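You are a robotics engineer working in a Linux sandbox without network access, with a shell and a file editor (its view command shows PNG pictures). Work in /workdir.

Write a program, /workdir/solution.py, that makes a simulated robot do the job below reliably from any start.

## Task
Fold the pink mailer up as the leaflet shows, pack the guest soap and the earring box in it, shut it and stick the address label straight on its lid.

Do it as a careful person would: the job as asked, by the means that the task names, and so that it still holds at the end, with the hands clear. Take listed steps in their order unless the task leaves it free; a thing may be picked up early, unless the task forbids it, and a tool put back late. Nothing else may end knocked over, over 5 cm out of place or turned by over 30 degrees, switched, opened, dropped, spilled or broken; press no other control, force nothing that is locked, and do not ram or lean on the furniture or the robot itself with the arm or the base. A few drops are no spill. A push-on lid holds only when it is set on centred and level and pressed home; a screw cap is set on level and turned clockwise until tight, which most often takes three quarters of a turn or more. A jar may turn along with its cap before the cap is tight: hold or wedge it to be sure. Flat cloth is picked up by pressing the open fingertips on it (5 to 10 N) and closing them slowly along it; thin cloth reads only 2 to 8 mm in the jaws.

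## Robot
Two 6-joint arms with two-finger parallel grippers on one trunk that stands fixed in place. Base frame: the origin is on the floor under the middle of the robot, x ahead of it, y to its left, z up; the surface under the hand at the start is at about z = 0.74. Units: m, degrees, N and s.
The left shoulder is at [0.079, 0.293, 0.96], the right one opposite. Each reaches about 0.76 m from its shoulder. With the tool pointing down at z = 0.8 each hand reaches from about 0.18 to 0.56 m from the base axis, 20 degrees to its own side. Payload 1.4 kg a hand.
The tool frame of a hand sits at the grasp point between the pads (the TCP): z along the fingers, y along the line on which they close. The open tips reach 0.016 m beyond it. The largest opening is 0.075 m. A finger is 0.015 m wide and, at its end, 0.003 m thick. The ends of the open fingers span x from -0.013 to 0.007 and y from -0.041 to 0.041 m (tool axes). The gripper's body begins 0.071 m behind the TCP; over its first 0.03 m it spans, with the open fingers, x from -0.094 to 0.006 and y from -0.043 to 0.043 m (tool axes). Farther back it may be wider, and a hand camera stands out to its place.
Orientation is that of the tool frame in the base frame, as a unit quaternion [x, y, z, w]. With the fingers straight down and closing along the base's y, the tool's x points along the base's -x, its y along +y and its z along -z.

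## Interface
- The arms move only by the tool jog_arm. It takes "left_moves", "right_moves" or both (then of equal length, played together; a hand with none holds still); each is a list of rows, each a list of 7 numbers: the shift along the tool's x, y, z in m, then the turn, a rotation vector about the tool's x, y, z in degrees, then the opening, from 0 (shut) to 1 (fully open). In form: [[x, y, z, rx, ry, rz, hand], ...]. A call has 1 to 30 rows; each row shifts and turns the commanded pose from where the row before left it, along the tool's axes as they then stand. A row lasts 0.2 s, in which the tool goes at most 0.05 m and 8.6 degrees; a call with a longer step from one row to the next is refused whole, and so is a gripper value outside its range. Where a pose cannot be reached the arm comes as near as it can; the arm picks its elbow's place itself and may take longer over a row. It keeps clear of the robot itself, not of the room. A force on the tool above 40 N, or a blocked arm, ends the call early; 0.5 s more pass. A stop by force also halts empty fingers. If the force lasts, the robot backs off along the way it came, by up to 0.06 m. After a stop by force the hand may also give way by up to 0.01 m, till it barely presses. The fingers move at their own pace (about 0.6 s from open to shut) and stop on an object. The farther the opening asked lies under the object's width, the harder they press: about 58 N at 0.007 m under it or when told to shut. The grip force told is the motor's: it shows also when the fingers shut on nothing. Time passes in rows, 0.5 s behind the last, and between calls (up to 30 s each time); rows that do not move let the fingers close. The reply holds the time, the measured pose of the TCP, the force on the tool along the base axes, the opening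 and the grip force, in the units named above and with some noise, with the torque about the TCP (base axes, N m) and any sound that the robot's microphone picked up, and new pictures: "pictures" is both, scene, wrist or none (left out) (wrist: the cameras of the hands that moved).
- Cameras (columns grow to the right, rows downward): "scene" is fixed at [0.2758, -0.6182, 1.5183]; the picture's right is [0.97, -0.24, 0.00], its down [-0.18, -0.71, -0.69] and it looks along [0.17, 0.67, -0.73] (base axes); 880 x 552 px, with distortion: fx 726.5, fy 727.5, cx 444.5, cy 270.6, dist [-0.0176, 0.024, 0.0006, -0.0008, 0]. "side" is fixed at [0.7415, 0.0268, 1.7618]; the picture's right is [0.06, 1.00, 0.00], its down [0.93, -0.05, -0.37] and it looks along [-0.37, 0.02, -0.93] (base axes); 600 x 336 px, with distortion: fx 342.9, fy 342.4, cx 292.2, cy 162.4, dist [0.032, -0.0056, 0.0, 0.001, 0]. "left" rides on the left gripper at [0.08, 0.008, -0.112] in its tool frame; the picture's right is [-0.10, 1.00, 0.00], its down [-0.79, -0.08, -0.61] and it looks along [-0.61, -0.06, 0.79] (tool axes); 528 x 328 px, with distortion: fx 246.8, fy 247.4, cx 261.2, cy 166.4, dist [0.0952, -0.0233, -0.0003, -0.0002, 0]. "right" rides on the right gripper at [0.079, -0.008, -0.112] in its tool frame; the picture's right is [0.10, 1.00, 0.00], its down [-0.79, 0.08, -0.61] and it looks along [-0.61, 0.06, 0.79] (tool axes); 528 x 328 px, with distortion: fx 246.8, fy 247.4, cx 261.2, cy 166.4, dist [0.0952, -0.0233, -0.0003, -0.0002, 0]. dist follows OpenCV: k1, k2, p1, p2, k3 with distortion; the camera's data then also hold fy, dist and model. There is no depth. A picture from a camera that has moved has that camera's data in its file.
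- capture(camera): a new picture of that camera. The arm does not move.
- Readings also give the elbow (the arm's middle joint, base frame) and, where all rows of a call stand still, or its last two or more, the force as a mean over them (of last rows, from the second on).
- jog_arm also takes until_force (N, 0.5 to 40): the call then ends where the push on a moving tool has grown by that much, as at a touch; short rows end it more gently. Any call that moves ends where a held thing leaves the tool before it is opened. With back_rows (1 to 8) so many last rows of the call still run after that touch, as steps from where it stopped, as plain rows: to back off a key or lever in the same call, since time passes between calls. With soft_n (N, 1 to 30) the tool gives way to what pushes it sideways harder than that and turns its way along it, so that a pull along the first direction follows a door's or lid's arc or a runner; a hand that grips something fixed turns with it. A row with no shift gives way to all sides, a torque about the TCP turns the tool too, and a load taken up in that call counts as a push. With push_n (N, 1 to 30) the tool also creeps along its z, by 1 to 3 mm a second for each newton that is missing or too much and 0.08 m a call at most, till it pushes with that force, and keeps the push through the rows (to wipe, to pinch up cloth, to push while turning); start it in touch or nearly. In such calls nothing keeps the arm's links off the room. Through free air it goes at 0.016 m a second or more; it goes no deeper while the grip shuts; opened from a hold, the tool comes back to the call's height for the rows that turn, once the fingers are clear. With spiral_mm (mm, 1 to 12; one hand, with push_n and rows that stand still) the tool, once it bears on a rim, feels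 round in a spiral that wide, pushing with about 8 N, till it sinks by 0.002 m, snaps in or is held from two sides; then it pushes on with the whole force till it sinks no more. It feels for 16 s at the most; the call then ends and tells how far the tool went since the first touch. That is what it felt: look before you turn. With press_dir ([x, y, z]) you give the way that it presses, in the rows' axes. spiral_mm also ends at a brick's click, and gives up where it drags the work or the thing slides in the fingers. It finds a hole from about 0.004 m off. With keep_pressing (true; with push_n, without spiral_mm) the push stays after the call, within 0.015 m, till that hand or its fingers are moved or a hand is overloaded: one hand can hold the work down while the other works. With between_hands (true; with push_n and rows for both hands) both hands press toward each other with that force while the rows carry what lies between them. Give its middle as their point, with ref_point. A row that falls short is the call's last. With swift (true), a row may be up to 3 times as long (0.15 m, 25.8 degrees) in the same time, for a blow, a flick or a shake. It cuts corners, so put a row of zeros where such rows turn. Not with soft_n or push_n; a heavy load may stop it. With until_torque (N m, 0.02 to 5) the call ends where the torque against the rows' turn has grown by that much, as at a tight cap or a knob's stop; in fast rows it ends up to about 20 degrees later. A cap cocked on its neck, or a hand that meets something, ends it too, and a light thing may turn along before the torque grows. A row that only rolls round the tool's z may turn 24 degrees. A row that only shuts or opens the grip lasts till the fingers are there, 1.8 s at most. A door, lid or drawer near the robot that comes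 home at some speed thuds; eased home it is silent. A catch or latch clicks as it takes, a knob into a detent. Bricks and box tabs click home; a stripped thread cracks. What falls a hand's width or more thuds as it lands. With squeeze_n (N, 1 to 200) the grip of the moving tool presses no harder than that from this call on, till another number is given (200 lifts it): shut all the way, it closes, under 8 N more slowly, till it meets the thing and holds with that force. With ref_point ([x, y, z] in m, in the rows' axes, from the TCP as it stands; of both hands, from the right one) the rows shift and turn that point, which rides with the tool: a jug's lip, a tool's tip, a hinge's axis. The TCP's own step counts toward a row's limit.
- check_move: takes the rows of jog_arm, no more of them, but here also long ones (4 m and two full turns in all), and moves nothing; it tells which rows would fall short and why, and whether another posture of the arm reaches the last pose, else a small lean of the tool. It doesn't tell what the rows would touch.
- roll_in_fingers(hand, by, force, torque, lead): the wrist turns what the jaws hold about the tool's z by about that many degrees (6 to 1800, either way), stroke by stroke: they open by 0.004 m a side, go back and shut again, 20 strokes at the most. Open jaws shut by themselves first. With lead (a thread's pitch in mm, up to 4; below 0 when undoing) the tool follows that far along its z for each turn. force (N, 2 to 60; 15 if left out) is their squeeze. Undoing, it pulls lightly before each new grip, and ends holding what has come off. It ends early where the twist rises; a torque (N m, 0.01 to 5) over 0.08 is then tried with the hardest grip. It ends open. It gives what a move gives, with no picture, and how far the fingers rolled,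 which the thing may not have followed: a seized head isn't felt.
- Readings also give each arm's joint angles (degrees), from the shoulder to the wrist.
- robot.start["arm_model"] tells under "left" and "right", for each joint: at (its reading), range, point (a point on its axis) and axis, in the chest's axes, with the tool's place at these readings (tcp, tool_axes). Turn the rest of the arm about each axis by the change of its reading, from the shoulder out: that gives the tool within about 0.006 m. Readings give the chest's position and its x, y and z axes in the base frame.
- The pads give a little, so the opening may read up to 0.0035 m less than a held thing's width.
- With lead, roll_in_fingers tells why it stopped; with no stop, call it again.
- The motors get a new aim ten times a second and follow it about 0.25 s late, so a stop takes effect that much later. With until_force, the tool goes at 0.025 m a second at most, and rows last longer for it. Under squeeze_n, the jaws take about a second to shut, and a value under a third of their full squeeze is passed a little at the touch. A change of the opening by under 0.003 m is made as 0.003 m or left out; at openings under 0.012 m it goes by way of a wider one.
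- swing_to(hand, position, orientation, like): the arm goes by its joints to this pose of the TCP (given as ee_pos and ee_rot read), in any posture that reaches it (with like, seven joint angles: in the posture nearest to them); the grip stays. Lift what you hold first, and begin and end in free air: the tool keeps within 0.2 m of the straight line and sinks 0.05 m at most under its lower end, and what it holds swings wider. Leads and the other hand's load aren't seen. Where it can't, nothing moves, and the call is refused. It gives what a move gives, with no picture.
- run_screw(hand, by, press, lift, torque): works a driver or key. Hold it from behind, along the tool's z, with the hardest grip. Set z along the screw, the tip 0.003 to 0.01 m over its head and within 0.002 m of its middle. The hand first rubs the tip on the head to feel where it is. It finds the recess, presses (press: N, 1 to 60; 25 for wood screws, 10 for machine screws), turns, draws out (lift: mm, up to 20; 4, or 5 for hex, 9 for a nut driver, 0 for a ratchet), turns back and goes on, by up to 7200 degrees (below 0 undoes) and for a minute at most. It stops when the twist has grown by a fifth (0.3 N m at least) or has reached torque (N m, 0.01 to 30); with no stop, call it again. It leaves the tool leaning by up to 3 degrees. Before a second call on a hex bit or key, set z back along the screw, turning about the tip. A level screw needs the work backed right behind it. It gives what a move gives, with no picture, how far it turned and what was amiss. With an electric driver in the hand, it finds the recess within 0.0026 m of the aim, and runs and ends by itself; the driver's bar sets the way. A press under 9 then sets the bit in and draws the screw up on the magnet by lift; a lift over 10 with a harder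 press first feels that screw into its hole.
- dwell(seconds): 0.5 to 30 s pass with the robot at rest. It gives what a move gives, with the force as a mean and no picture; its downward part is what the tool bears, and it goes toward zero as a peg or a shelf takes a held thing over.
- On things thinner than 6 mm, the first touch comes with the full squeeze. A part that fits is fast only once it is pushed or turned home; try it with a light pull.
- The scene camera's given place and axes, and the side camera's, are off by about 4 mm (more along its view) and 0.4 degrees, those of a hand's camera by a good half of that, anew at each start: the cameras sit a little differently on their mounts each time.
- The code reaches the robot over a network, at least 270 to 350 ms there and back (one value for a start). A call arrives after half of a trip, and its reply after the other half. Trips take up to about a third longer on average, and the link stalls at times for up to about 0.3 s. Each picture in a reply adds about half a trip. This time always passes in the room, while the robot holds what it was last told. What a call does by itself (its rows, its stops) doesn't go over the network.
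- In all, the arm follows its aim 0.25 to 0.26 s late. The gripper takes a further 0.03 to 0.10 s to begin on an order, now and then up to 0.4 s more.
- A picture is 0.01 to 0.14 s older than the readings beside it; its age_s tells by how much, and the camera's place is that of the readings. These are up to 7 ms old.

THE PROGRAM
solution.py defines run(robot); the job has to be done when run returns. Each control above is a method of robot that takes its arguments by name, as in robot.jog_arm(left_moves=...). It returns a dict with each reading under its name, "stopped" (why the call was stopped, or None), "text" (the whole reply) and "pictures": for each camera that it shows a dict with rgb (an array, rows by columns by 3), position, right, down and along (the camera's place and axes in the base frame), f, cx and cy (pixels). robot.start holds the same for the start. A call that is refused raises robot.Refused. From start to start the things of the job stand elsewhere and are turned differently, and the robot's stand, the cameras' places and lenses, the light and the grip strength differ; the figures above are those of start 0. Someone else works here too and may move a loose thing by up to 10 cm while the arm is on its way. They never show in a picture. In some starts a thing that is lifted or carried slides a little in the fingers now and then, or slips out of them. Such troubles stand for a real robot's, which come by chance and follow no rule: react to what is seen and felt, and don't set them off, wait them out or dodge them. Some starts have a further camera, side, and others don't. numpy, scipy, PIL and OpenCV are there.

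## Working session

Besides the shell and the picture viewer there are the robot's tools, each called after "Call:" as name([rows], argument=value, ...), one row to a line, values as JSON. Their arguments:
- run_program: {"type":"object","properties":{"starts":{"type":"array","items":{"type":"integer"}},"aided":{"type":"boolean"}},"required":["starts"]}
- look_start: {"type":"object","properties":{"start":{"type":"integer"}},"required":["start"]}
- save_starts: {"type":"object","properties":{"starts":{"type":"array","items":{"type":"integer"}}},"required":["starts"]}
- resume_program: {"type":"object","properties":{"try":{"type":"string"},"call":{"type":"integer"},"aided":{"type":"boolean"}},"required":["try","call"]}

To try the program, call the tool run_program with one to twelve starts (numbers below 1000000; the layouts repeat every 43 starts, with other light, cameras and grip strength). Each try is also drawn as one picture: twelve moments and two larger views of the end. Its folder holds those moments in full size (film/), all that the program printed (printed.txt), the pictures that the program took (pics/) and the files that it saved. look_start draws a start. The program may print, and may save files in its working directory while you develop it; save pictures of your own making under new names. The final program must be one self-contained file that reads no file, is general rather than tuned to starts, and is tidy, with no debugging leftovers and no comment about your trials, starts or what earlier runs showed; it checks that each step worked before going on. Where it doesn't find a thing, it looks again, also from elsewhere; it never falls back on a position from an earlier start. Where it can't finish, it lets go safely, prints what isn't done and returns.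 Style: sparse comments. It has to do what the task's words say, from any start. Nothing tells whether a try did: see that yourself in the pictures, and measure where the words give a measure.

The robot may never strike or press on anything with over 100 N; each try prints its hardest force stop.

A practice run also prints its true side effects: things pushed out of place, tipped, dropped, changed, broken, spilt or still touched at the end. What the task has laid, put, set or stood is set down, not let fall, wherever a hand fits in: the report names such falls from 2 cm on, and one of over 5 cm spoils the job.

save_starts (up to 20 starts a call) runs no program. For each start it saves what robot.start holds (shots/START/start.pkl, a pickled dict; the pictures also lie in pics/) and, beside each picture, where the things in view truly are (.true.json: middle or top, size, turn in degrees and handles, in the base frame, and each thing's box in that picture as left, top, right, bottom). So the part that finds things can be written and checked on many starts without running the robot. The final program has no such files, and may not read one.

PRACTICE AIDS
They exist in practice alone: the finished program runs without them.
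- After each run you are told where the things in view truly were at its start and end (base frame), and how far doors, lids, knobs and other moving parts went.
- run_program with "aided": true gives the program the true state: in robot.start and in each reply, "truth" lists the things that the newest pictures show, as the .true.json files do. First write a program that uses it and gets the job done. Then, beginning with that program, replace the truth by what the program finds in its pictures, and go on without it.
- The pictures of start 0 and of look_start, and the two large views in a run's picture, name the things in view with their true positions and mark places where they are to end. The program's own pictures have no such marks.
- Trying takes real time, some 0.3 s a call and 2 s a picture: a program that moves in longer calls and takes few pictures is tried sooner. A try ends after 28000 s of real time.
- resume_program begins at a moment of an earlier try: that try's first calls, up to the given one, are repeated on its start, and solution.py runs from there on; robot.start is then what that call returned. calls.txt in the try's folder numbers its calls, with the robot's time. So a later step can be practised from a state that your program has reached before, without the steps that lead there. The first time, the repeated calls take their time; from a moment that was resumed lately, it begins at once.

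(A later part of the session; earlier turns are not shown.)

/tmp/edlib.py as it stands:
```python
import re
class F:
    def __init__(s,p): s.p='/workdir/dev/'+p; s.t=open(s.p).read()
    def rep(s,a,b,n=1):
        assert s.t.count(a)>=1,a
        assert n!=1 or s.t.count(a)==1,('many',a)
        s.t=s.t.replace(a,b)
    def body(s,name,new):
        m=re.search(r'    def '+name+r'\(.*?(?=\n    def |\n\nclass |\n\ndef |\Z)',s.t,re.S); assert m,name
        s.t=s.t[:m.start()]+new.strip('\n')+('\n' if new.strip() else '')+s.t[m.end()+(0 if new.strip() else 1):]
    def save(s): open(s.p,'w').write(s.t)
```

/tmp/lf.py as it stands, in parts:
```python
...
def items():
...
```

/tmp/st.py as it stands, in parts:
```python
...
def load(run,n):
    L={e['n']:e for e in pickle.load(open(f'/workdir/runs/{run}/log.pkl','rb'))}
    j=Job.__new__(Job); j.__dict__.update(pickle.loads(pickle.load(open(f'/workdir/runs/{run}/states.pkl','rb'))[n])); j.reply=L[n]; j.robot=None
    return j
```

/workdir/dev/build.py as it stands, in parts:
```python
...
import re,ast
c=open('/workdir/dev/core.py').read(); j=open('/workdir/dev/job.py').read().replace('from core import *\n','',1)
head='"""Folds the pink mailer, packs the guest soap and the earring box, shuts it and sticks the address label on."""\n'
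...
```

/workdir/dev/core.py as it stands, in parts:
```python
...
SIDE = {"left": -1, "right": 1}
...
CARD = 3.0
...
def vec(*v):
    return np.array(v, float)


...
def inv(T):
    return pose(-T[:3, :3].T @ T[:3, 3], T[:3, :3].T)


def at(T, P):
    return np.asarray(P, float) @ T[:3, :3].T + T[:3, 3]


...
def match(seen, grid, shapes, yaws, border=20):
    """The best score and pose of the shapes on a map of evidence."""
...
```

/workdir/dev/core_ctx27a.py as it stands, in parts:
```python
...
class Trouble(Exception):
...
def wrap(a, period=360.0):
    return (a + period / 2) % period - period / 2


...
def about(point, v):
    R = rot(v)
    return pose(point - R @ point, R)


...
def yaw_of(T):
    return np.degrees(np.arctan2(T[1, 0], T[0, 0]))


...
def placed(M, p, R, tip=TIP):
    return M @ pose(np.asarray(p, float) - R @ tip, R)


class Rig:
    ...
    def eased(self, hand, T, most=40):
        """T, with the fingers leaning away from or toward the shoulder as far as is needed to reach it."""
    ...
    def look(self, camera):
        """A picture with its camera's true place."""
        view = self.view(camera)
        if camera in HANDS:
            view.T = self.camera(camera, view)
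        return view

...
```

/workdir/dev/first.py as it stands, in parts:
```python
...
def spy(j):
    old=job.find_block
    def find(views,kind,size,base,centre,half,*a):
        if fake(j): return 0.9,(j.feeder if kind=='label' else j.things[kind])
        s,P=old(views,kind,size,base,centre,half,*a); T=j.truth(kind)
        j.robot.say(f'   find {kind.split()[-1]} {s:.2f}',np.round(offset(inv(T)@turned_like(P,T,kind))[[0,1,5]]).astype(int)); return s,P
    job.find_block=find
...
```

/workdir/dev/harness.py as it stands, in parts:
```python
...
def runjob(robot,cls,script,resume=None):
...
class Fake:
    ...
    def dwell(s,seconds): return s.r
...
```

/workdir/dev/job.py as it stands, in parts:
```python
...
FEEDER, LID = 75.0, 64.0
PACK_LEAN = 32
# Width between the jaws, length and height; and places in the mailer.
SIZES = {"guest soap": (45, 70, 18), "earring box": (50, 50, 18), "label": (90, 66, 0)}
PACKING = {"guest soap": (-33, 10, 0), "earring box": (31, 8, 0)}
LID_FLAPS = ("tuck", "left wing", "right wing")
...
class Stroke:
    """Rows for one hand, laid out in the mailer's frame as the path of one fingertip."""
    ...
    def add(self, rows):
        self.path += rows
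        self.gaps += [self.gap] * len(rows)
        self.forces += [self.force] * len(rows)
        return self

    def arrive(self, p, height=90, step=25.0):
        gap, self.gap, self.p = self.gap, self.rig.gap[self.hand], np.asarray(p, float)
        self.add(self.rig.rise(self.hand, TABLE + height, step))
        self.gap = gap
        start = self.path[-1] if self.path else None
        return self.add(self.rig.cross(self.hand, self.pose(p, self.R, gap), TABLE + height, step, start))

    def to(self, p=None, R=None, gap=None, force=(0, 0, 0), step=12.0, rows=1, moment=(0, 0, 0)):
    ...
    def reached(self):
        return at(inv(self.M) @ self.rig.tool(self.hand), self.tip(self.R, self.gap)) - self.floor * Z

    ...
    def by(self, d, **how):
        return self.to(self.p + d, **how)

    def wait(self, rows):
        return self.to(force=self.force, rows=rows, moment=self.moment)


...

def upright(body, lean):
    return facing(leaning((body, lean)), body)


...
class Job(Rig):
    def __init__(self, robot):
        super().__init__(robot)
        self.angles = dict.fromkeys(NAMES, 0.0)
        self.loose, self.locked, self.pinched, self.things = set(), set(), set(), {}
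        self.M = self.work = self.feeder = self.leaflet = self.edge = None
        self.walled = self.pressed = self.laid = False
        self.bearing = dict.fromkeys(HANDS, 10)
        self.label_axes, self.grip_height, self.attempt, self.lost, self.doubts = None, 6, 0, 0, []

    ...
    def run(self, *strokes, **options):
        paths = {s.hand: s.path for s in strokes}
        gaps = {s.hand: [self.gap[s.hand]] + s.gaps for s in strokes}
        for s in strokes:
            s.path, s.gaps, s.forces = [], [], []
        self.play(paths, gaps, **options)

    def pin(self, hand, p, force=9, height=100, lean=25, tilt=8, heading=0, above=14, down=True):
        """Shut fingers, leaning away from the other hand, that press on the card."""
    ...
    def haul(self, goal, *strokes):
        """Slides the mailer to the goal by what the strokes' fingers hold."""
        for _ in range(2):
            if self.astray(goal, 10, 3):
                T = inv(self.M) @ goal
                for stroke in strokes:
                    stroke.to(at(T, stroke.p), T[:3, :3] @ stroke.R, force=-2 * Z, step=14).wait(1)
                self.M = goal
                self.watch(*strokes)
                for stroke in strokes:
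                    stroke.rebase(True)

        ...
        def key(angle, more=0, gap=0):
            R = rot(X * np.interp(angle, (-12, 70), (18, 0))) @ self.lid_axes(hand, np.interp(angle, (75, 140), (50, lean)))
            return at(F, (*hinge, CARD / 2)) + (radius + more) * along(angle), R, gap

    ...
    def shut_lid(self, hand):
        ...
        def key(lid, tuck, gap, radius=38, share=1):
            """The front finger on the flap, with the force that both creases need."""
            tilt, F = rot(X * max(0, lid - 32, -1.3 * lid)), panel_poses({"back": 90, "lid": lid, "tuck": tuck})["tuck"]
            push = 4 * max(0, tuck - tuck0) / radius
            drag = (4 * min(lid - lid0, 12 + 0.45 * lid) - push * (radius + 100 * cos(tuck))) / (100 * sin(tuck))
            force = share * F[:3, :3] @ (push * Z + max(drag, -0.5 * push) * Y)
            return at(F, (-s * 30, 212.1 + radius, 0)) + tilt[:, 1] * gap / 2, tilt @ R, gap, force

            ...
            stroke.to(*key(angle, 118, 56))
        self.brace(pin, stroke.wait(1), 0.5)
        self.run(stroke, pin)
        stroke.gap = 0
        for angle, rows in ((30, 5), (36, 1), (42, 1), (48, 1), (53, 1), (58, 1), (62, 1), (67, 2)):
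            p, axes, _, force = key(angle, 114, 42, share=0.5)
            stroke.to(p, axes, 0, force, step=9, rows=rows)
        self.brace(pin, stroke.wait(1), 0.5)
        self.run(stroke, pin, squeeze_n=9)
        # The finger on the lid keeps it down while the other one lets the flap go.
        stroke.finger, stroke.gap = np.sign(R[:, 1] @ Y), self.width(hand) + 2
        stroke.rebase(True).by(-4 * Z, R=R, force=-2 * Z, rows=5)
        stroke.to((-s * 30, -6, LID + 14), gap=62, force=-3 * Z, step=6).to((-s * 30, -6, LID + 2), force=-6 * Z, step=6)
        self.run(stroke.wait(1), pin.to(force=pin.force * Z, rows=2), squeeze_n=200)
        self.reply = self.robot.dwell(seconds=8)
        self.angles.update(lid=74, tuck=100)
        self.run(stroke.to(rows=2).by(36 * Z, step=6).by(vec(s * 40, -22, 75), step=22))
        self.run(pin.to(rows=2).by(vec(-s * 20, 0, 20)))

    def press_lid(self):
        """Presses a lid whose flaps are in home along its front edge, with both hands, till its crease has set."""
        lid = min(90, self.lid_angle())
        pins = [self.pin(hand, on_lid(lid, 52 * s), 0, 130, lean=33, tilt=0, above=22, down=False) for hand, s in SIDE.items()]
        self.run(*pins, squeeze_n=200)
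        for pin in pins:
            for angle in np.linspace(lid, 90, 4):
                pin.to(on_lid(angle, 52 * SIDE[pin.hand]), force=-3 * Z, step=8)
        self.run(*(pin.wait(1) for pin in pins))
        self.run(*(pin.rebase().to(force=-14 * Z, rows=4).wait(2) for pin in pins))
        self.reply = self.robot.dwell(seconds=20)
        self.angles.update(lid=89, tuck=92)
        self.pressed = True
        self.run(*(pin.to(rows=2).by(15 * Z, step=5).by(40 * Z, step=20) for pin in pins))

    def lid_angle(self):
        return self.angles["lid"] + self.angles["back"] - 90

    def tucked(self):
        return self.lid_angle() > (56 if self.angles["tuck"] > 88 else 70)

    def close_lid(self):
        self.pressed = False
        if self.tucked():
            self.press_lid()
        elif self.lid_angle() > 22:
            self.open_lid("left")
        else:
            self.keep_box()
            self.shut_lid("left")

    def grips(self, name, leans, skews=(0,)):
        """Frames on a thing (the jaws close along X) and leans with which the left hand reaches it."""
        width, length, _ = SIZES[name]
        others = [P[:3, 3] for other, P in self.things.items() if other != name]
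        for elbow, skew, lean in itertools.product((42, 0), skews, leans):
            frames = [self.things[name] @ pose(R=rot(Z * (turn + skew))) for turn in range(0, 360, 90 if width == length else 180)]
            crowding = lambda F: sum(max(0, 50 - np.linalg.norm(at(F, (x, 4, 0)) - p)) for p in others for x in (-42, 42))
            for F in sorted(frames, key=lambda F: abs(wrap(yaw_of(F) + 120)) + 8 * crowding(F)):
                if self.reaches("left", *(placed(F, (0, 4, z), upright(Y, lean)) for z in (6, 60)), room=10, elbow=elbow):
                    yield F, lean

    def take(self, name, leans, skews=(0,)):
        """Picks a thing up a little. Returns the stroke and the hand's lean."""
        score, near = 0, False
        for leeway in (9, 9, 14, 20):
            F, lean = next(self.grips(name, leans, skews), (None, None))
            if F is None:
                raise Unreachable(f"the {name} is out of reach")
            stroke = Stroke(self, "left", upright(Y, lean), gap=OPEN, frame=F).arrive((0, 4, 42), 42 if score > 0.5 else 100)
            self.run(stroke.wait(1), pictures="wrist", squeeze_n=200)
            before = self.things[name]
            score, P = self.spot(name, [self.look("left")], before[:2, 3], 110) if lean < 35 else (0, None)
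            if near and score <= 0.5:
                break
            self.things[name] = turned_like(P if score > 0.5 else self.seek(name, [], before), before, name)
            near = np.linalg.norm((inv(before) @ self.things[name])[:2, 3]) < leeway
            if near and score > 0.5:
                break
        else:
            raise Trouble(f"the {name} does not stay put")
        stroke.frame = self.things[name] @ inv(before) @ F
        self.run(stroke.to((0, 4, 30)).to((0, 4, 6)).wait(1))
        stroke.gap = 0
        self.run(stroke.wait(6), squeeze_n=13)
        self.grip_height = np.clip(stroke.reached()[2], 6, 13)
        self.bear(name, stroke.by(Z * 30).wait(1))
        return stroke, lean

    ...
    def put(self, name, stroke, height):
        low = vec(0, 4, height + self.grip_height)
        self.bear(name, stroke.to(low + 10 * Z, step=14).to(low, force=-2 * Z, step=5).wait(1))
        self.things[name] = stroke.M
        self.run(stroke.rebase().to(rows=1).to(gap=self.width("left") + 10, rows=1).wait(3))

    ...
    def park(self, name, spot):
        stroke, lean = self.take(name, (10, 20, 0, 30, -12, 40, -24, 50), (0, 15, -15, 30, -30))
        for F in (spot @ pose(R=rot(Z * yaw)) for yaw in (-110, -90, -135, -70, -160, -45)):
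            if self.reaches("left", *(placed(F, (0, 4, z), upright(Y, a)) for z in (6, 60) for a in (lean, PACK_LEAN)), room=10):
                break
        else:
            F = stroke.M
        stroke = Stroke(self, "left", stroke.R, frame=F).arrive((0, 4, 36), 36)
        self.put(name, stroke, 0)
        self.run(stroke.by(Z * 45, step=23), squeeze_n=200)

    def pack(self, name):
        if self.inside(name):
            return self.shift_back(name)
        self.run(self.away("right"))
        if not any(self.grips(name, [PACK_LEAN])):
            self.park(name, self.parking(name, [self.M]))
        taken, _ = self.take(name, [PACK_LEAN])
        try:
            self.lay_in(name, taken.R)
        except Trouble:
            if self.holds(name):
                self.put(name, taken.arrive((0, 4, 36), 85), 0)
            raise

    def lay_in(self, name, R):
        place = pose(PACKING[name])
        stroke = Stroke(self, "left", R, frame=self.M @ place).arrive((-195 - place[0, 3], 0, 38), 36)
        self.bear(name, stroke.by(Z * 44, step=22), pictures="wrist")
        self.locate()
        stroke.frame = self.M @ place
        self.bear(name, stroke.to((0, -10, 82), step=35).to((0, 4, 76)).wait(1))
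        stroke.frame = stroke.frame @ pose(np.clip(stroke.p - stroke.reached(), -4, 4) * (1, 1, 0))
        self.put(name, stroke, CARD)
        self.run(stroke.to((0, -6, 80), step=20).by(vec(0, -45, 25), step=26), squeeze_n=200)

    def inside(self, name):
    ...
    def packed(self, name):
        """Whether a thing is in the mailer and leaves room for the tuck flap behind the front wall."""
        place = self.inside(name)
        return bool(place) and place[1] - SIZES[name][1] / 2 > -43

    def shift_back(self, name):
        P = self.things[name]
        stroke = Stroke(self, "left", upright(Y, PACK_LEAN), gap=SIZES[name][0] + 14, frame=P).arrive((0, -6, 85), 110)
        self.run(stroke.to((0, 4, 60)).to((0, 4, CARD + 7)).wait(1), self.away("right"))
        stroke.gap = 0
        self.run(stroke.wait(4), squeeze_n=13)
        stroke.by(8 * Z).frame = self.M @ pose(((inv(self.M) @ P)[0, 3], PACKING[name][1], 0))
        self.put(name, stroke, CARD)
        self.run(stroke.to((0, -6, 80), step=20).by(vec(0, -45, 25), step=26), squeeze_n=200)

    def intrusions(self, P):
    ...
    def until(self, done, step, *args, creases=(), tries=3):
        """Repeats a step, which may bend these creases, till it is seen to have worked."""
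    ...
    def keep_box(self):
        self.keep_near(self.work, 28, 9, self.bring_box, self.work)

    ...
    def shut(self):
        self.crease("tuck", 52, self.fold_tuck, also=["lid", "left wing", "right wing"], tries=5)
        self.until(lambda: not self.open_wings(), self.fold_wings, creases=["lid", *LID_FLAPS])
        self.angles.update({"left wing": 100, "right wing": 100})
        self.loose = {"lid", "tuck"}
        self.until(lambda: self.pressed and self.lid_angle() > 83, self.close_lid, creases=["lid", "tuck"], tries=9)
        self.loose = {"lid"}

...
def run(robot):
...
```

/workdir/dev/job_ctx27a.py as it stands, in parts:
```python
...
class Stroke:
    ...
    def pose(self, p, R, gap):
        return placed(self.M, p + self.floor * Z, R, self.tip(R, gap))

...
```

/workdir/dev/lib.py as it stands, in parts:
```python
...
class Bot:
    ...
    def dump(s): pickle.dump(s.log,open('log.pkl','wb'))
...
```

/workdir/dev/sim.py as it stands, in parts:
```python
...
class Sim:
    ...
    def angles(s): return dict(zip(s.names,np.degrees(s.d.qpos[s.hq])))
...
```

```bash
cd /workdir; cat > /tmp/w.py <<'E'
import sys,glob,re,cv2,numpy as np
ims=[]
for s in sys.argv[1:]:
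    d=glob.glob(f'/workdir/runs/*_start{s}')[-1]; L=[l for l in open(d+'/log.txt') if re.match(r'\d+ \d+s',l)]
    k=max(i for i,l in enumerate(L) if 'lay_label:' in l and ' l[-2' in l and 'lay_label' not in L[i-1]) if 0 else [i for i,l in enumerate(L) if 'lay_label:' in l][0]
    ns=[int(l.split()[0]) for l in L[k+1:k+4]]
    f=[f'{d}/pics/{n:03d}_left.png' for n in ns if glob.glob(f'{d}/pics/{n:03d}_left.png')][0]
    im=cv2.imread(f); cv2.putText(im,f'{s} {f[-12:-4]}',(4,14),0,.5,(0,255,255),1); ims.append(im)
ims+=[ims[0]*0]*(-len(ims)%3); cv2.imwrite('/workdir/out/a.png',np.vstack([np.hstack(ims[i:i+3]) for i in range(0,len(ims),3)]))
E
python3 /tmp/w.py 357 355 351 358 266 261; sed -n 238,304p dev/core.py; sed -n 104,115p dev/core.py; sed -n 347,361p dev/core.py; sed -n 403,453p dev/core.py; sed -n 918,945p dev/core.py
```

```text
class View:
    """A picture, with its colours taken relative to the flat card's (tint)."""

    def __init__(self, picture, tint=CARD_TINT):
        self.rgb = np.ascontiguousarray(picture["rgb"])
        axes = np.stack([picture["right"], picture["down"], picture["along"]], 1)
        self.T = pose(1000 * np.asarray(picture["position"]), Rotation.from_matrix(axes).as_matrix())
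        self.focal = vec(picture["f"], picture.get("fy", picture["f"]))
        self.centre = vec(picture["cx"], picture["cy"])
        self.dist = list(picture.get("dist", [0.0] * 5))
        self.log = np.log(cv2.GaussianBlur(self.rgb.astype(np.float32), (0, 0), 0.7) + 12) - np.float32(tint)
        self.light, green, blue = cv2.split(self.log)
        self.red, self.pink = self.light - green, blue - green
        self.magenta = self.red + 0.55 * self.pink + 0.15
        self.card = np.where(self.rgb[..., 0] > 247, np.maximum(self.magenta, self.pink + 0.12), self.magenta)
        self.shown = np.clip(np.maximum((self.light + 0.85) / 0.2, self.card / 0.05 - 0.6), 0, 1) * (self.rgb[..., 1] < 244)
        self.heeded = np.ones(self.shown.shape, np.float32)

    def colour(self, kind):
        """A picture that is above zero where it shows that kind of thing."""
        if kind == "card":
            return self.card
        if kind == "wood":
            return np.minimum(0.09 - abs(self.red + 0.12), -0.23 - self.pink)
        white = np.minimum(self.pink + 0.19, self.red + 0.42)
        if kind == "paper":
            return np.minimum(white, self.light + 0.75)
        if kind == "earring box":
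            image = np.minimum(-0.33 - self.magenta, self.pink + 0.27)
        elif kind == "guest soap":
            glaring = np.minimum((self.rgb[..., 1] - np.float32(248.5)) / 50, -0.09 - self.pink)
            yellow = np.where(self.rgb[..., 0] > 248, glaring, np.minimum(-0.245 - self.magenta, -0.22 - self.pink))
            image = np.maximum(-0.455 - self.pink, yellow)
        else:
            image = np.minimum(np.minimum(white, -0.06 - self.magenta), self.light + 0.45)
        return cv2.morphologyEx(image, cv2.MORPH_CLOSE, np.ones((7, 7), np.uint8))

    def marks(self, kind):
        """+1 on that kind of thing, -1 on anything else, 0 where it is too dark or bright to tell."""
        feeder = (kind == "label") & (self.pink - self.red > 0.26) & (self.light < -0.3)
        return np.where(self.colour(kind) > 0, 1, -np.maximum(self.shown, feeder)).astype(np.float32) * self.heeded

    def covered(self, corners):
        """1 inside the picture of a convex shape, 0 round it."""
        return cv2.fillConvexPoly(np.zeros_like(self.heeded), self.project(corners).astype(np.int32), 1)

    def pixels(self, P):
        """Projects points given in the camera's frame."""
        z = np.maximum(P[..., 2], 1e-3)
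        x, y = P[..., 0] / z, P[..., 1] / z
        k1, k2, p1, p2, k3 = self.dist
        r2 = np.minimum(x * x + y * y, 2.2)
        g = 1 + r2 * (k1 + r2 * (k2 + r2 * k3))
        u = np.stack([x * g + 2 * p1 * x * y + p2 * (r2 + 2 * x * x),
                      y * g + 2 * p2 * x * y + p1 * (r2 + 2 * y * y)], -1)
        return np.clip(u * self.focal + self.centre, -1e4, 1e4)

    def project(self, P):
        return self.pixels(at(inv(self.T), P))

    def sample(self, image, u):
        return map_coordinates(image, [u[..., 1], u[..., 0]], order=1, cval=np.nan)

    def from_above(self, image, grid):
        u = self.project(grid).astype(np.float32)
        return cv2.remap(image, u[..., 0], u[..., 1], cv2.INTER_LINEAR, borderValue=(np.nan,) * 4)

def climb(score, P, steps, turn):
    """Shifts and turns a pose on the table, in ever smaller steps, while its score rises."""
    for step in steps:
        moves = [np.eye(4)] + [nudge(sign * step * e) for e in np.diag(vec(1, 1, 0, 0, 0, turn))[[0, 1, 5]] for sign in (1, -1)]
        for _ in range(6):
            best = np.argmax([score(P @ move) for move in moves])
            P = P @ moves[best]
            if not best:
                break
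    return P


class Sight:
    """A picture prepared for following the mailer. Its camera may be off by spread (mm, degrees)."""

    def __init__(self, view, spread):
        self.view, self.T, self.spread = view, view.T, np.repeat(spread, 3)
        self.near = view.T[2, 3] < TABLE + 500
        outer = (view.red - view.pink + 0.12 * view.light) / 0.15
        self.layers = cv2.merge([np.clip(view.card / 0.12, -1, 1), outer, view.light / 0.3, view.shown])
        cell = 6
        coarse = cv2.blur(self.layers, (3, 3))[cell // 2::cell, cell // 2::cell]
        u = np.stack(np.meshgrid(*(np.arange(n) * cell + cell // 2 for n in coarse.shape[1::-1])), -1)
        rays = cv2.undistortPoints(((u - view.centre) / view.focal).reshape(-1, 1, 2), np.eye(3), np.array(view.dist))[:, 0]
        card, _, _, shown = coarse.reshape(-1, 4).T
        self.rays, self.card = np.c_[rays, np.ones(len(rays))][shown > 0.8], card[shown > 0.8]

class Tracker:
    """Fits the mailer's place and the angles of its creases, of which only the loose ones give much, to pictures."""

    def __init__(self, sights, M, angles, loose):
        self.sights, self.M, self.M0 = sights, M, M
        self.angles = np.array([angles[name] for name in NAMES], float)
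        self.expected = self.angles.copy()
        self.leeway = np.array([8 if name in loose else 1.2 for name in NAMES])
        for sight in sights:
            sight.T = sight.view.T

    def frames(self):
        return panel_frames(self.M, dict(zip(NAMES, self.angles)))

    def hinges(self, frames):
        points, axes = (frames[:, :3, :3] @ HINGES.swapaxes(1, 2)).transpose(2, 0, 1)
        return points + frames[:, :3, 3], axes

    def refine(self, reaches):
        n = 3 + len(NAMES)
        sigma = np.concatenate([(12, 12, 4), self.leeway] + [sight.spread for sight in self.sights])
        for reach in reaches:
            frames, rows, misses, weights = self.frames(), [], [], []
            points, axes = self.hinges(frames)
            for i, sight in enumerate(self.sights):
                k, Q, g, miss, weight, _ = sight.edges(frames, reach)
                P, G = at(sight.T, Q), g @ sight.T[:3, :3].T
                J = np.zeros((len(k), len(sigma)))
                J[:, :2] = G @ self.M[:3, :2]
                J[:, 2] = np.radians(np.cross(P - self.M[:3, 3], G)[:, 2])
                J[:, 3:n] = np.radians(np.cross(P, G) @ axes.T - G @ np.cross(axes, points).T) * SWINGS[RIM_PANEL[k]]
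                J[:, n + 6 * i:n + 6 * i + 6] = -np.c_[g, np.radians(np.cross(Q, g))]
                noise = np.sqrt(0.5 + 0.6 * (g * g).sum(1) + (reach / 6) ** 2)
                rows.append(J / noise[:, None])
                misses.append(miss / noise)
                weights.append(weight)
            J, miss, weight = map(np.concatenate, (rows, misses, weights))
            gone = np.concatenate([offset(inv(self.M0) @ self.M)[[0, 1, 5]], self.angles - self.expected]
                                  + [offset(inv(sight.view.T) @ sight.T) for sight in self.sights])
            x = np.zeros(len(sigma))
            for width in (4, 3, 2, 1.5, 1.2, 1.2):
                w = weight / (1 + ((miss - J @ x) / width) ** 2) ** 2 / 3
                H = J.T @ (J * w[:, None]) + np.diag(sigma ** -2)
                x = np.linalg.solve(H, J.T @ (w * miss) - gone / sigma ** 2)
            self.M = self.M @ nudge(vec(x[0], x[1], 0, 0, 0, x[2]))
            self.angles += x[3:n]
            self.angles[ROOTS] = np.maximum(self.angles[ROOTS], 0)
            for sight, shift in zip(self.sights, x[n:].reshape(-1, 6)):
                sight.T = sight.T @ nudge(shift)
        self.seen = np.sqrt(np.diag(np.linalg.inv(H)))[3:n] < 4.5

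    def view(self, camera):
        pictures = self.reply.setdefault("pictures", {})
        if camera not in pictures:
            pictures[camera] = self.robot.capture(camera=camera)["pictures"][camera]
        return View(pictures[camera], self.tints.get(camera, CARD_TINT))

    def balance(self, camera, M):
        """Learns a camera's tint from the blank at M and the table round it."""
        view, colours = self.look(camera), []
        for kind, beyond, shade in (("card", -15, 0), ("wood", 15, vec(-0.04, 0.08, -0.26))):
            u = view.project(at(M, OUTLINE[:, 0] + beyond * OUTLINE[:, 2]))
            u = u[(view.sample(view.colour(kind), u) > 0) & (view.sample(view.rgb[..., 0].astype(float), u) < 238)]
            colours += list(np.stack([view.sample(view.log[..., i], u) for i in range(3)], 1) - shade)
        if len(colours) > 30:
            self.tints[camera] = self.tints.get(camera, CARD_TINT) + np.median(colours - np.mean(colours, 1)[:, None], 0)

    def look(self, camera):
        """A picture with its camera's true place."""
        view = self.view(camera)
        if camera in HANDS:
            view.T = self.camera(camera, view)
        return view

    def camera(self, hand, view):
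        return self.arms[hand].truly(self.joints(hand), view.T) @ self.arms[hand].mount
```

View /workdir/out/a.png

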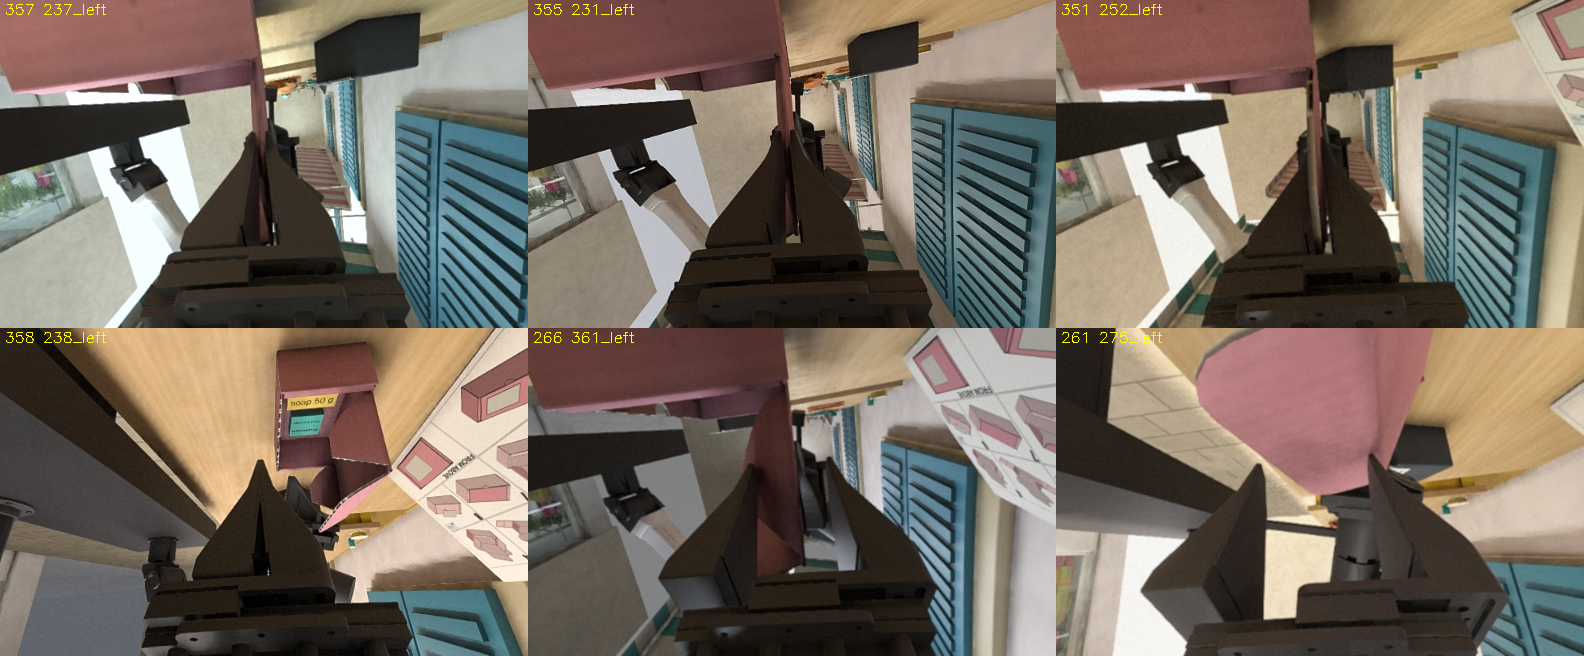

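```bash
cd /workdir; cat > /tmp/held_collect.py <<'E'
import sys,glob,re,pickle,numpy as np
sys.path.insert(0,'/workdir/dev')
from first import *
out=[]
for d in sorted(sum([glob.glob(f'/workdir/runs/{a}*') for a in sys.argv[1:]],[])):
    S=pickle.load(open(d+'/states.pkl','rb')); L=pickle.load(open(d+'/log.pkl','rb'))
    k=next((i for i,e in enumerate(L) if e['tag'].startswith('lay_label')),None)
    if k is None: continue
    M=None;lab=None;pics={}
    for i,e in enumerate(L):
        T={t['name']:t for t in e.get('truth') or []}; M=T.get('pink mailer',M)
        if i>k and e['tag'].startswith('lay_label'): break
        if i>k: pics.update(e['pictures']); lab=T.get('address label',lab); last=e
    fin=[t for e in L for t in e.get('truth') or [] if t['name']=='address label'][-1]; Mf=[t for e in L for t in e.get('truth') or [] if t['name']=='pink mailer'][-1]
    P=lambda t:pose(1000*np.array(t['centre']),rot(Z*t['yaw'])); D=inv(P(Mf))@P(fin)
    if lab is None or abs(lab['centre'][0]-M['centre'][0])+abs(lab['centre'][1]-M['centre'][1])>0.1: continue
    out.append(dict(run=d[-3:],state=S[last['n']],reply=dict({k:v for k,v in last.items() if k not in('truth','kw')},pictures=pics),M=M,lab=lab,final=(D[0,3]-20,D[1,3],wrap(yaw_of(D),180))))
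pickle.dump(out,open('/workdir/out/held.pkl','wb')); print(len(out))
E
python3 /tmp/held_collect.py 066 069
cat > /tmp/held.py <<'E'
import sys,pickle; sys.path.insert(0,'/workdir/dev')
from first import *
ims=[]
for c in pickle.load(open('/workdir/out/held.pkl','rb')):
    j=Job.__new__(Job); j.__dict__.update(pickle.loads(c['state'])); j.reply=c['reply']
    R=j.label_axes; v=j.look('left')
    if c['run'] in sys.argv[1:]:
        im=v.rgb[...,::-1].copy(); cv2.putText(im,f"{c['run']} t{c['lab']['tilt']}",(4,14),0,.5,(0,255,255),1); ims.append(im)
cv2.imwrite('/workdir/out/a.png',np.vstack([np.hstack(ims[i:i+3]) for i in range(0,len(ims),3)]))
E
python3 /tmp/held.py 357 355 351 358 266 261
```

```text
22
```

View /workdir/out/a.png

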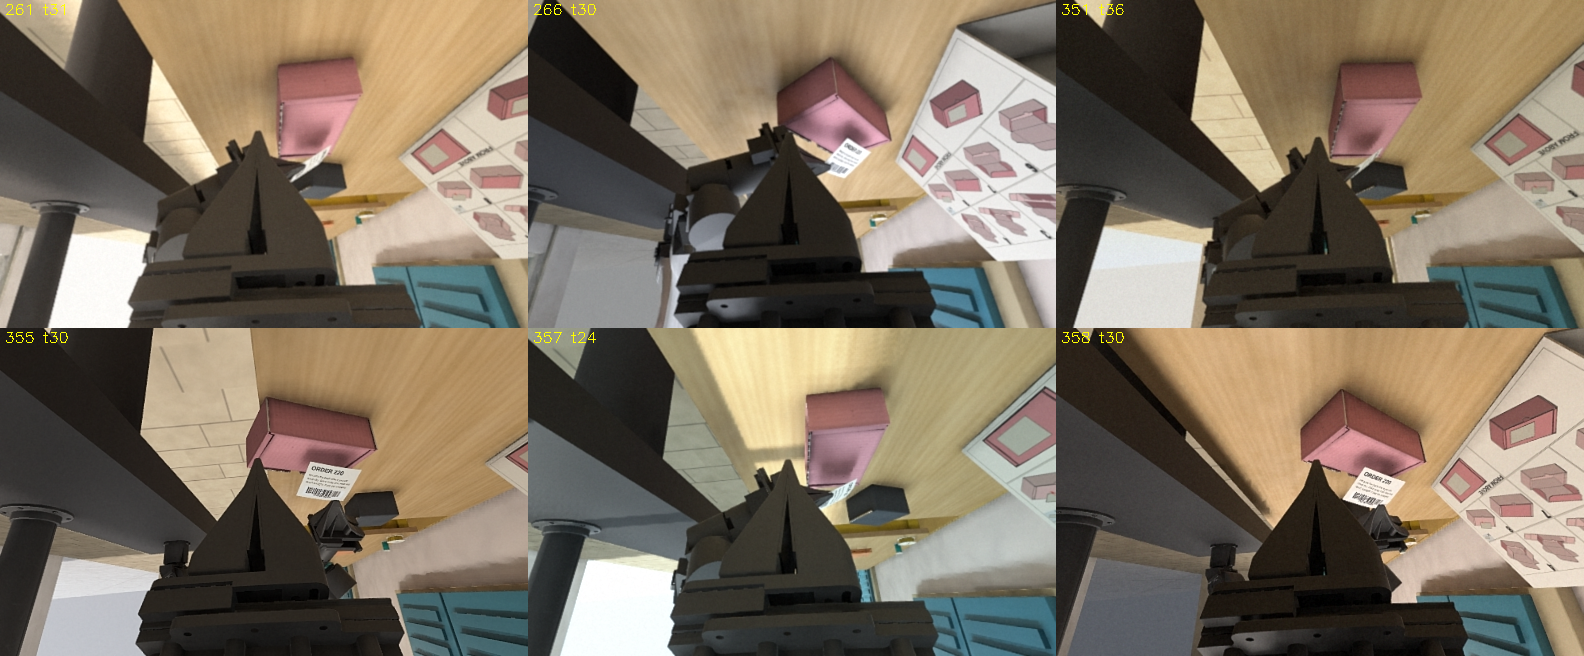

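```bash
cd /workdir; cat > /tmp/held_collect2.py <<'E'
import sys,glob,re,pickle,numpy as np
sys.path.insert(0,'/workdir/dev')
from first import *
out=[]
for d in sorted(sum([glob.glob(f'/workdir/runs/{a}*') for a in sys.argv[1:]],[])):
    S=pickle.load(open(d+'/states.pkl','rb')); L=pickle.load(open(d+'/log.pkl','rb'))
    ks=[i for i,e in enumerate(L) if e['tag'].startswith('lay_label') and 'left_moves' in e['kw']]
    if len(ks)<3: continue
    e=L[ks[1]]; T={t['name']:t for x in L[:ks[1]+1] for t in x.get('truth') or []}; M=T['pink mailer']; lab=T['address label']
    fin=[t for x in L for t in x.get('truth') or [] if t['name']=='address label'][-1]; Mf=[t for x in L for t in x.get('truth') or [] if t['name']=='pink mailer'][-1]
    P=lambda t:pose(1000*np.array(t['centre']),rot(Z*t['yaw'])); D=inv(P(Mf))@P(fin); N=inv(P(M))@P(lab)
    if abs(lab['centre'][0]-M['centre'][0])+abs(lab['centre'][1]-M['centre'][1])>0.1: continue
    out.append(dict(run=d[-3:],state=S[e['n']],reply={k:v for k,v in e.items() if k not in('truth','kw')},M=M,lab=lab,now=(N[0,3]-20,N[1,3],N[2,3],wrap(yaw_of(N),180)),final=(D[0,3]-20,D[1,3],wrap(yaw_of(D),180))))
pickle.dump(out,open('/workdir/out/held.pkl','wb')); print(len(out))
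E
python3 /tmp/held_collect2.py 066 069; python3 /tmp/held.py 357 355 351 358 266 261
```

```text
22
```

View /workdir/out/a.png

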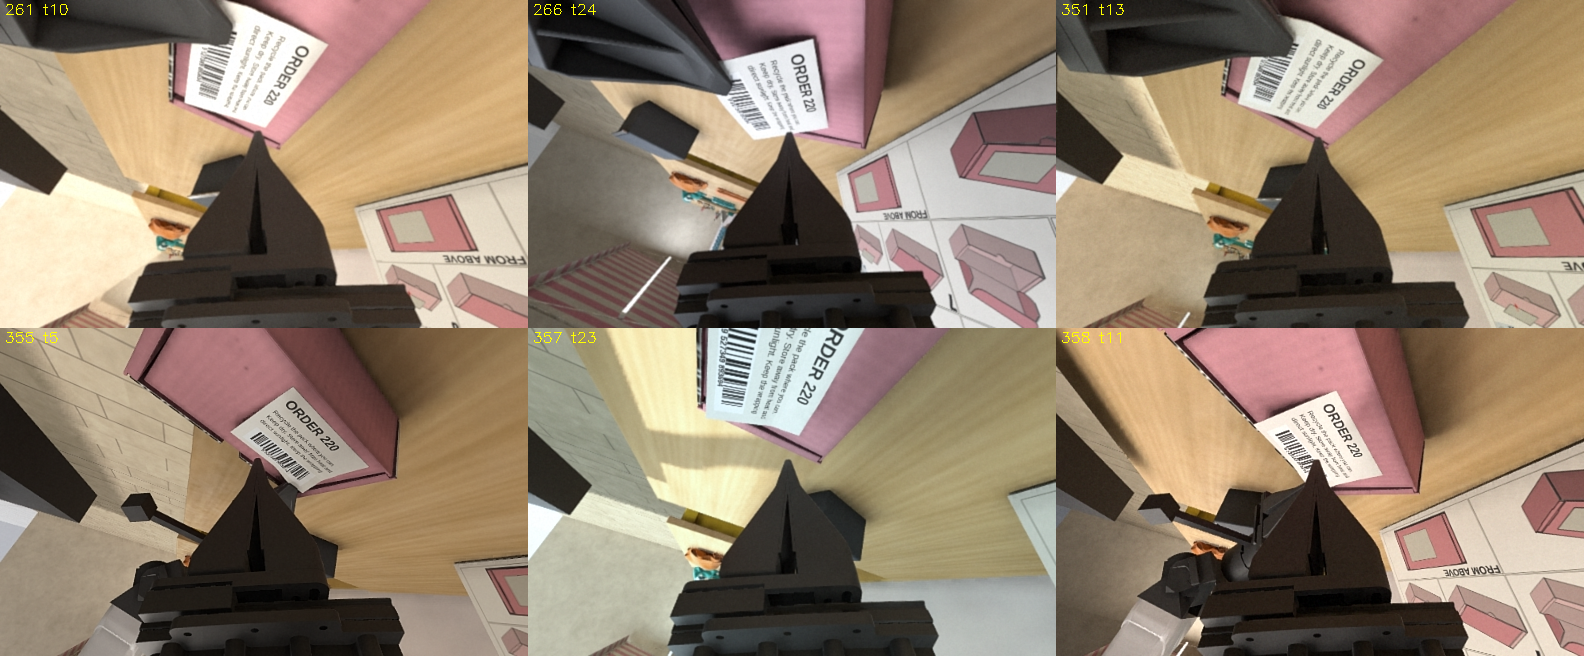

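```bash
cd /workdir
cat > /tmp/e1.py <<'E'
import sys; sys.path.insert(0,'/tmp')
from edlib import F
f=F('job.py')
f.rep('''PACK_LEAN = 32
''','''PACK_LEAN = 32
# Things are gripped a little before their middle, so that they reach the back wall while the hand stays off the lid.
GRIP = -3
''')
f.rep('''{"guest soap": (-33, 10, 0), "earring box": (31, 8, 0)}''','''{"guest soap": (-33, 16, 0), "earring box": (31, 14, 0)}''')
f.rep('''placed(F, (0, 4, z), upright(Y, lean)) for z in (6, 60)), room=10, elbow=elbow)''','''placed(F, (0, GRIP, z), upright(Y, lean)) for z in (6, 60)), room=10, elbow=elbow)''')
f.rep('''at(F, (x, 4, 0))''','''at(F, (x, GRIP, 0))''')
f.rep('''.arrive((0, 4, 42), 42 if''','''.arrive((0, GRIP, 42), 42 if''')
f.rep('''stroke.to((0, 4, 30)).to((0, 4, 6)).wait(1)''','''stroke.to((0, GRIP, 30)).to((0, GRIP, 6)).wait(1)''')
f.rep('''low = vec(0, 4, height + self.grip_height)''','''low = vec(*stroke.p[:2], height + self.grip_height)''')
f.rep('''placed(F, (0, 4, z), upright(Y, a))''','''placed(F, (0, GRIP, z), upright(Y, a))''')
f.rep('''frame=F).arrive((0, 4, 36), 36)''','''frame=F).arrive((0, GRIP, 36), 36)''')
f.rep('''taken.arrive((0, 4, 36), 85)''','''taken.arrive((0, GRIP, 36), 85)''')
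f.rep('''.arrive((-195 - place[0, 3], 0, 38), 36)''','''.arrive((-195 - place[0, 3], -7, 38), 36)''')
f.rep('''stroke.to((0, -10, 82), step=35).to((0, 4, 76)).wait(1))
        stroke.frame = stroke.frame @ pose(np.clip(stroke.p - stroke.reached(), -4, 4) * (1, 1, 0))
        self.put(name, stroke, CARD)
        self.run(stroke.to((0, -6, 80), step=20).by(vec(0, -45, 25), step=26), squeeze_n=200)
''','''stroke.to((0, -18, 82), step=35).to((0, GRIP - 4, 76)).wait(1))
        stroke.frame = stroke.frame @ pose(np.clip(stroke.p - stroke.reached(), -4, 4) * (1, 1, 0))
        self.stow(name, stroke.to((0, GRIP, 34), step=14))

    def stow(self, name, stroke):
        self.put(name, stroke, CARD)
        self.run(stroke.by(vec(0, -10, 68), step=20).by(vec(0, -45, 25), step=26), squeeze_n=200)
''')
f.rep('''place[1] - SIZES[name][1] / 2 > -43''','''place[1] - SIZES[name][1] / 2 > (-38 if self.attempt < 2 else -45)''')
f.rep('''pose(((inv(self.M) @ P)[0, 3], PACKING[name][1], 0))
        self.put(name, stroke, CARD)
        self.run(stroke.to((0, -6, 80), step=20).by(vec(0, -45, 25), step=26), squeeze_n=200)
''','''pose(((inv(self.M) @ P)[0, 3], PACKING[name][1] - 4, 0))
        self.stow(name, stroke)
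''')
f.rep('''        self.run(stroke, pin, squeeze_n=9)
''','''        self.run(stroke, pin, squeeze_n=9)
        if stroke.reached()[2] > LID + 25:
            for angle in np.linspace(45, lid0, 5):
                stroke.to(*key(angle, 110, 56, share=0.5))
            self.run(stroke.to(*key(lid0, tuck0, 56, 33)).by(45 * Z), pin.to(force=pin.force * Z, rows=2), squeeze_n=200)
            raise Trouble("the lid caught on its way down")
''')
f.rep('''        self.reply = self.robot.dwell(seconds=20)
        self.angles.update(lid=89, tuck=92)
        self.pressed = True
''','''        self.propped = np.mean([pin.reached()[2] for pin in pins]) > LID + 8
        self.reply = self.robot.dwell(seconds=2 if self.propped else 20)
        self.angles.update(lid=82 if self.propped else 89, tuck=92)
        self.pressed = True
''')
f.rep('''    def lid_angle(self):
''','''    def tip_back(self):
        """Lifts the mailer's front for a moment, so that what has got under the tuck flap slides to the back."""
        self.keep_box()
        p, strokes = vec(98, -30, 44), []
        for hand, s in SIDE.items():
            R = self.M[:3, :3].T @ self.eased(hand, placed(self.M, p * (s, 1, 1), upright(-s * X, 22)))[:3, :3]
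            strokes.append(Stroke(self, hand, R).arrive(p * (s, 1, 1) + 14 * s * X, 115))
        self.run(*strokes)
        for angle, rows in ((0, 5), *((a, 1) for a in range(5, 50, 5)), (50, 8), *((a, 1) for a in range(45, 0, -5)), (0, 3)):
            for stroke in strokes:
                s = SIDE[stroke.hand]
                stroke.to(at(about(53 * Y, -angle * X), (p - 2 * X) * (s, 1, 1)), force=-7 * s * X, rows=rows)
            keep_step(strokes)
        self.run(*strokes)
        self.propped = False
        self.run(*(stroke.to(rows=2).by(14 * SIDE[stroke.hand] * X) for stroke in strokes))

    def lid_angle(self):
''')
f.rep('''        if self.tucked():
            self.press_lid()
''','''        if self.tucked() and self.propped:
            self.tip_back()
        elif self.tucked():
            self.press_lid()
''')
f.rep('''                for stroke in strokes:
                    stroke.add(stroke.path[-1:] * (max(len(other.path) for other in strokes) - len(stroke.path)))
''','''                keep_step(strokes)
''')
f.rep('''def upright(body, lean):''','''def keep_step(strokes):
    for stroke in strokes:
        stroke.add(stroke.path[-1:] * (max(len(other.path) for other in strokes) - len(stroke.path)))


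def upright(body, lean):''')
f.rep('''self.walled = self.pressed = self.laid = False''','''self.walled = self.pressed = self.propped = self.laid = False''')
f.rep('''        self.until(lambda: self.pressed and self.lid_angle() > 83, self.close_lid,''','''        home = lambda: self.pressed and self.lid_angle() > (89 if self.propped else 83)
        self.until(home, self.close_lid,''')
f.save()
E
python3 /tmp/e1.py; python3 - <<'E'
import sys,glob,pickle,re; sys.path.insert(0,'/workdir/dev')
from first import *
out=[]
for d in sorted(glob.glob('/workdir/runs/06[69]_*')):
    L=open(d+'/log.txt').read().split('\n## shut')[0]; n=int(re.findall(r'\n(\d+) \d+s',L)[-1])
    S=pickle.load(open(d+'/states.pkl','rb')); A=pickle.loads(S[n])['angles']; out.append(f"{d[-3:]}:{A['lid']+A['back']-90:.0f}")
print(*out)
E
grep -h -A3 "shut_lid:853" runs/06[69]_*/log.txt | grep -E "shut_lid:(859|86[0-2])" | wc -l; grep -hE "shut_lid" runs/066_*/log.txt | grep -oE "l\[ *[0-9.-]+ +-[12][0-9.]+ +[789][0-9.]+ *\] F\[[^]]*\] w[345][0-9]" | awk '{print}' | cut -c1-24 | tr '\n' ' '
```

```text
259:86 260:92 261:87 266:86 267:86 268:85 272:86 274:92 276:86 281:87 288:86 292:86 348:92 349:86 350:86 351:86 354:86 355:86 356:84 357:86 358:86 361:92 363:86 365:86
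13
l[ 30.8 -23.2  77.2] F[- l[ 33.4 -22.3  78.3] F[  l[ 33.1 -25.1  79. ] F[- l[ 30.3 -26.   78.2] F[- l[ 29.9 -27.4  75.1] F[- l[ 34.1 -23.3  79.9] F[- l[ 33.8 -23.3  82.8] F[- l[ 33.4 -26.1  77.2] F[- l[ 30.9 -22.3  82.3] F[0 l[ 31.  -22.3  83.2] F[- l[ 34.9 -24.4  80.6] F[- l[ 31.9 -22.9  75.6] F[  l[ 30.9 -22.6  78.5] F[- l[ 31.5 -26.2  77.3] F[- 
```

```bash
cd /workdir; cat > /tmp/e2.py <<'E'
import sys; sys.path.insert(0,'/tmp')
from edlib import F
f=F('job.py')
f.rep('''        self.reply = self.robot.dwell(seconds=2 if self.propped else 20)
        self.angles.update(lid=82 if self.propped else 89, tuck=92)
''','''        self.reply = self.robot.dwell(seconds=20)
        self.angles.update(lid=89, tuck=92)
''')
f.rep('''        home = lambda: self.pressed and self.lid_angle() > (89 if self.propped else 83)
        self.until(home, self.close_lid, creases=["lid", "tuck"], tries=9)
''','''        home = lambda: self.pressed and self.lid_angle() > 83 and not (self.propped and self.attempt < 7)
        self.until(home, self.close_lid, creases=["lid", "tuck"], tries=10)
        if self.propped:
            self.doubts.append("the lid may rest on what is packed")
''')
f.save()
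E
python3 /tmp/e2.py; cat > solution.py <<'E'
import sys; sys.path.insert(0,'/workdir/dev')
from first import *
class J(Dev,Job): FORCE=('shut','label'); HELP=False
def fn(j):
    j.propped=True; j.robot.force=True; spy(j)
    j.until(lambda: j.pressed and not j.propped, j.close_lid, creases=["lid","tuck"], tries=4)
def run(robot): runjob(robot,J,fn,resume=('069_start356',248))
E
```

```text
(no output)
```

Call:
resume_program(try="069_start356", call=248, aided=true)

```text
start 356: the program ran to its end; ended at 887 s after 22 calls; force stops 0; side effects: none; picture: runs/070_start356/film.png
truly, at the start (base frame, m): pink mailer middle [0.398, -0.013, 0.741], turned -177.0 degrees; guest soap middle [0.582, 0.387, 0.749], turned 40.0 degrees; pink mailer inside top [0.398, -0.017, 0.743], turned -177.0 degrees; earring box middle [0.39, 0.296, 0.749], turned -166.0 degrees; address label middle [0.367, -0.392, 0.815], turned -88.0 degrees; pink mailer right back ear middle [0.289, -0.099, 0.741], turned to 0.0 degrees (shut 90.0, open 0.0); pink mailer right lid wing middle [0.302, -0.18, 0.741], turned to 0.0 degrees (shut 90.0, open 0.0); pink mailer right front ear middle [0.282, 0.062, 0.741], turned to -0.0 degrees (shut 90.0, open 0.0); pink mailer back wall middle [0.402, -0.095, 0.741], turned to -0.0 degrees (shut 90.0, open 0.0); pink mailer lid middle [0.406, -0.175, 0.741], turned to -0.0 degrees (shut 90.0, open 0.0); pink mailer front wall middle [0.394, 0.069, 0.741], turned to 0.0 degrees (shut 90.0, open 0.0); pink mailer right outer wall middle [0.274, -0.019, 0.741], turned to -0.0 degrees (shut 90.0, open 0.0); pink mailer right wall top middle [0.24, -0.021, 0.741], turned to -0.0 degrees (shut 90.0, open 0.0); pink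 mailer right inner wall middle [0.207, -0.022, 0.741], turned to -0.0 degrees (shut 90.0, open 0.0); pink mailer tuck flap middle [0.41, -0.252, 0.741], turned to -0.0 degrees (shut 90.0, open 0.0); pink mailer left lid wing middle [0.51, -0.17, 0.741], turned to 0.0 degrees (shut 90.0, open 0.0)
truly, at the end (base frame, m): pink mailer middle [0.412, 0.0, 0.741], turned -98.0 degrees; guest soap middle [0.404, 0.033, 0.752], turned -7.0 degrees; earring box middle [0.39, -0.024, 0.752], turned 174.0 degrees; address label middle [0.367, -0.392, 0.815], turned -88.0 degrees; pink mailer right wall top middle [0.4, -0.089, 0.802], turned to 93.5 degrees (shut 90.0, open 0.0); pink mailer left wall top middle [0.424, 0.089, 0.803], turned to 82.6 degrees (shut 90.0, open 0.0); pink mailer right lid wing middle [0.401, -0.076, 0.788], turned to 103.1 degrees (shut 90.0, open 0.0); pink mailer right front ear middle [0.37, -0.085, 0.771], turned to 89.4 degrees (shut 90.0, open 0.0); pink mailer right outer wall middle [0.399, -0.093, 0.772], turned to 89.6 degrees (shut 90.0, open 0.0); pink mailer right inner wall middle [0.4, -0.086, 0.772], turned to 85.9 degrees (shut 90.0, open 0.0); pink mailer left lid wing middle [0.422, 0.077, 0.788], turned to 102.1 degrees (shut 90.0, open 0.0); pink mailer right back ear middle [0.429, -0.093, 0.771], turned to 89.4 degrees (shut 90.0, open 0.0); pink mailer left outer wall middle [0.424, 0.093, 0.772], turned to 89.6 degrees (shut 90.0, open 0.0); pink mailer left inner wall middle [0.423, 0.086, 0.774], turned to 96.7 degrees (shut 90.0, open 0.0); pink mailer left back ear middle [0.453, 0.085, 0.771], turned to 89.4 degrees (shut 90.0, open 0.0); pink mailer tuck flap middle [0.365, 0.006, 0.789], turned to 94.8 degrees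 (shut 90.0, open 0.0)
truly, parts that move: pink mailer right back ear turns from 90 (shut) to 0 (open) degrees: 0 at the start, 0 to 172 on the way, 89.4 at the end; pink mailer right lid wing turns from 90 (shut) to 0 (open) degrees: 0 at the start, -0.4 to 172 on the way, 103.1 at the end; pink mailer right front ear turns from 90 (shut) to 0 (open) degrees: -0 at the start, -27.9 to 172 on the way, 89.4 at the end; pink mailer back wall turns from 90 (shut) to 0 (open) degrees: -0 at the start, -0 to 91.3 on the way, 91.2 at the end; pink mailer lid turns from 90 (shut) to 0 (open) degrees: -0 at the start, -2.5 to 83.3 on the way, 83.3 at the end; pink mailer front wall turns from 90 (shut) to 0 (open) degrees: 0 at the start, 0 to 147 on the way, 89.3 at the end; pink mailer right outer wall turns from 90 (shut) to 0 (open) degrees: -0 at the start, -0 to 90.5 on the way, 89.6 at the end; pink mailer right wall top turns from 90 (shut) to 0 (open) degrees: -0 at the start, -0.1 to 99.2 on the way, 93.5 at the end
```

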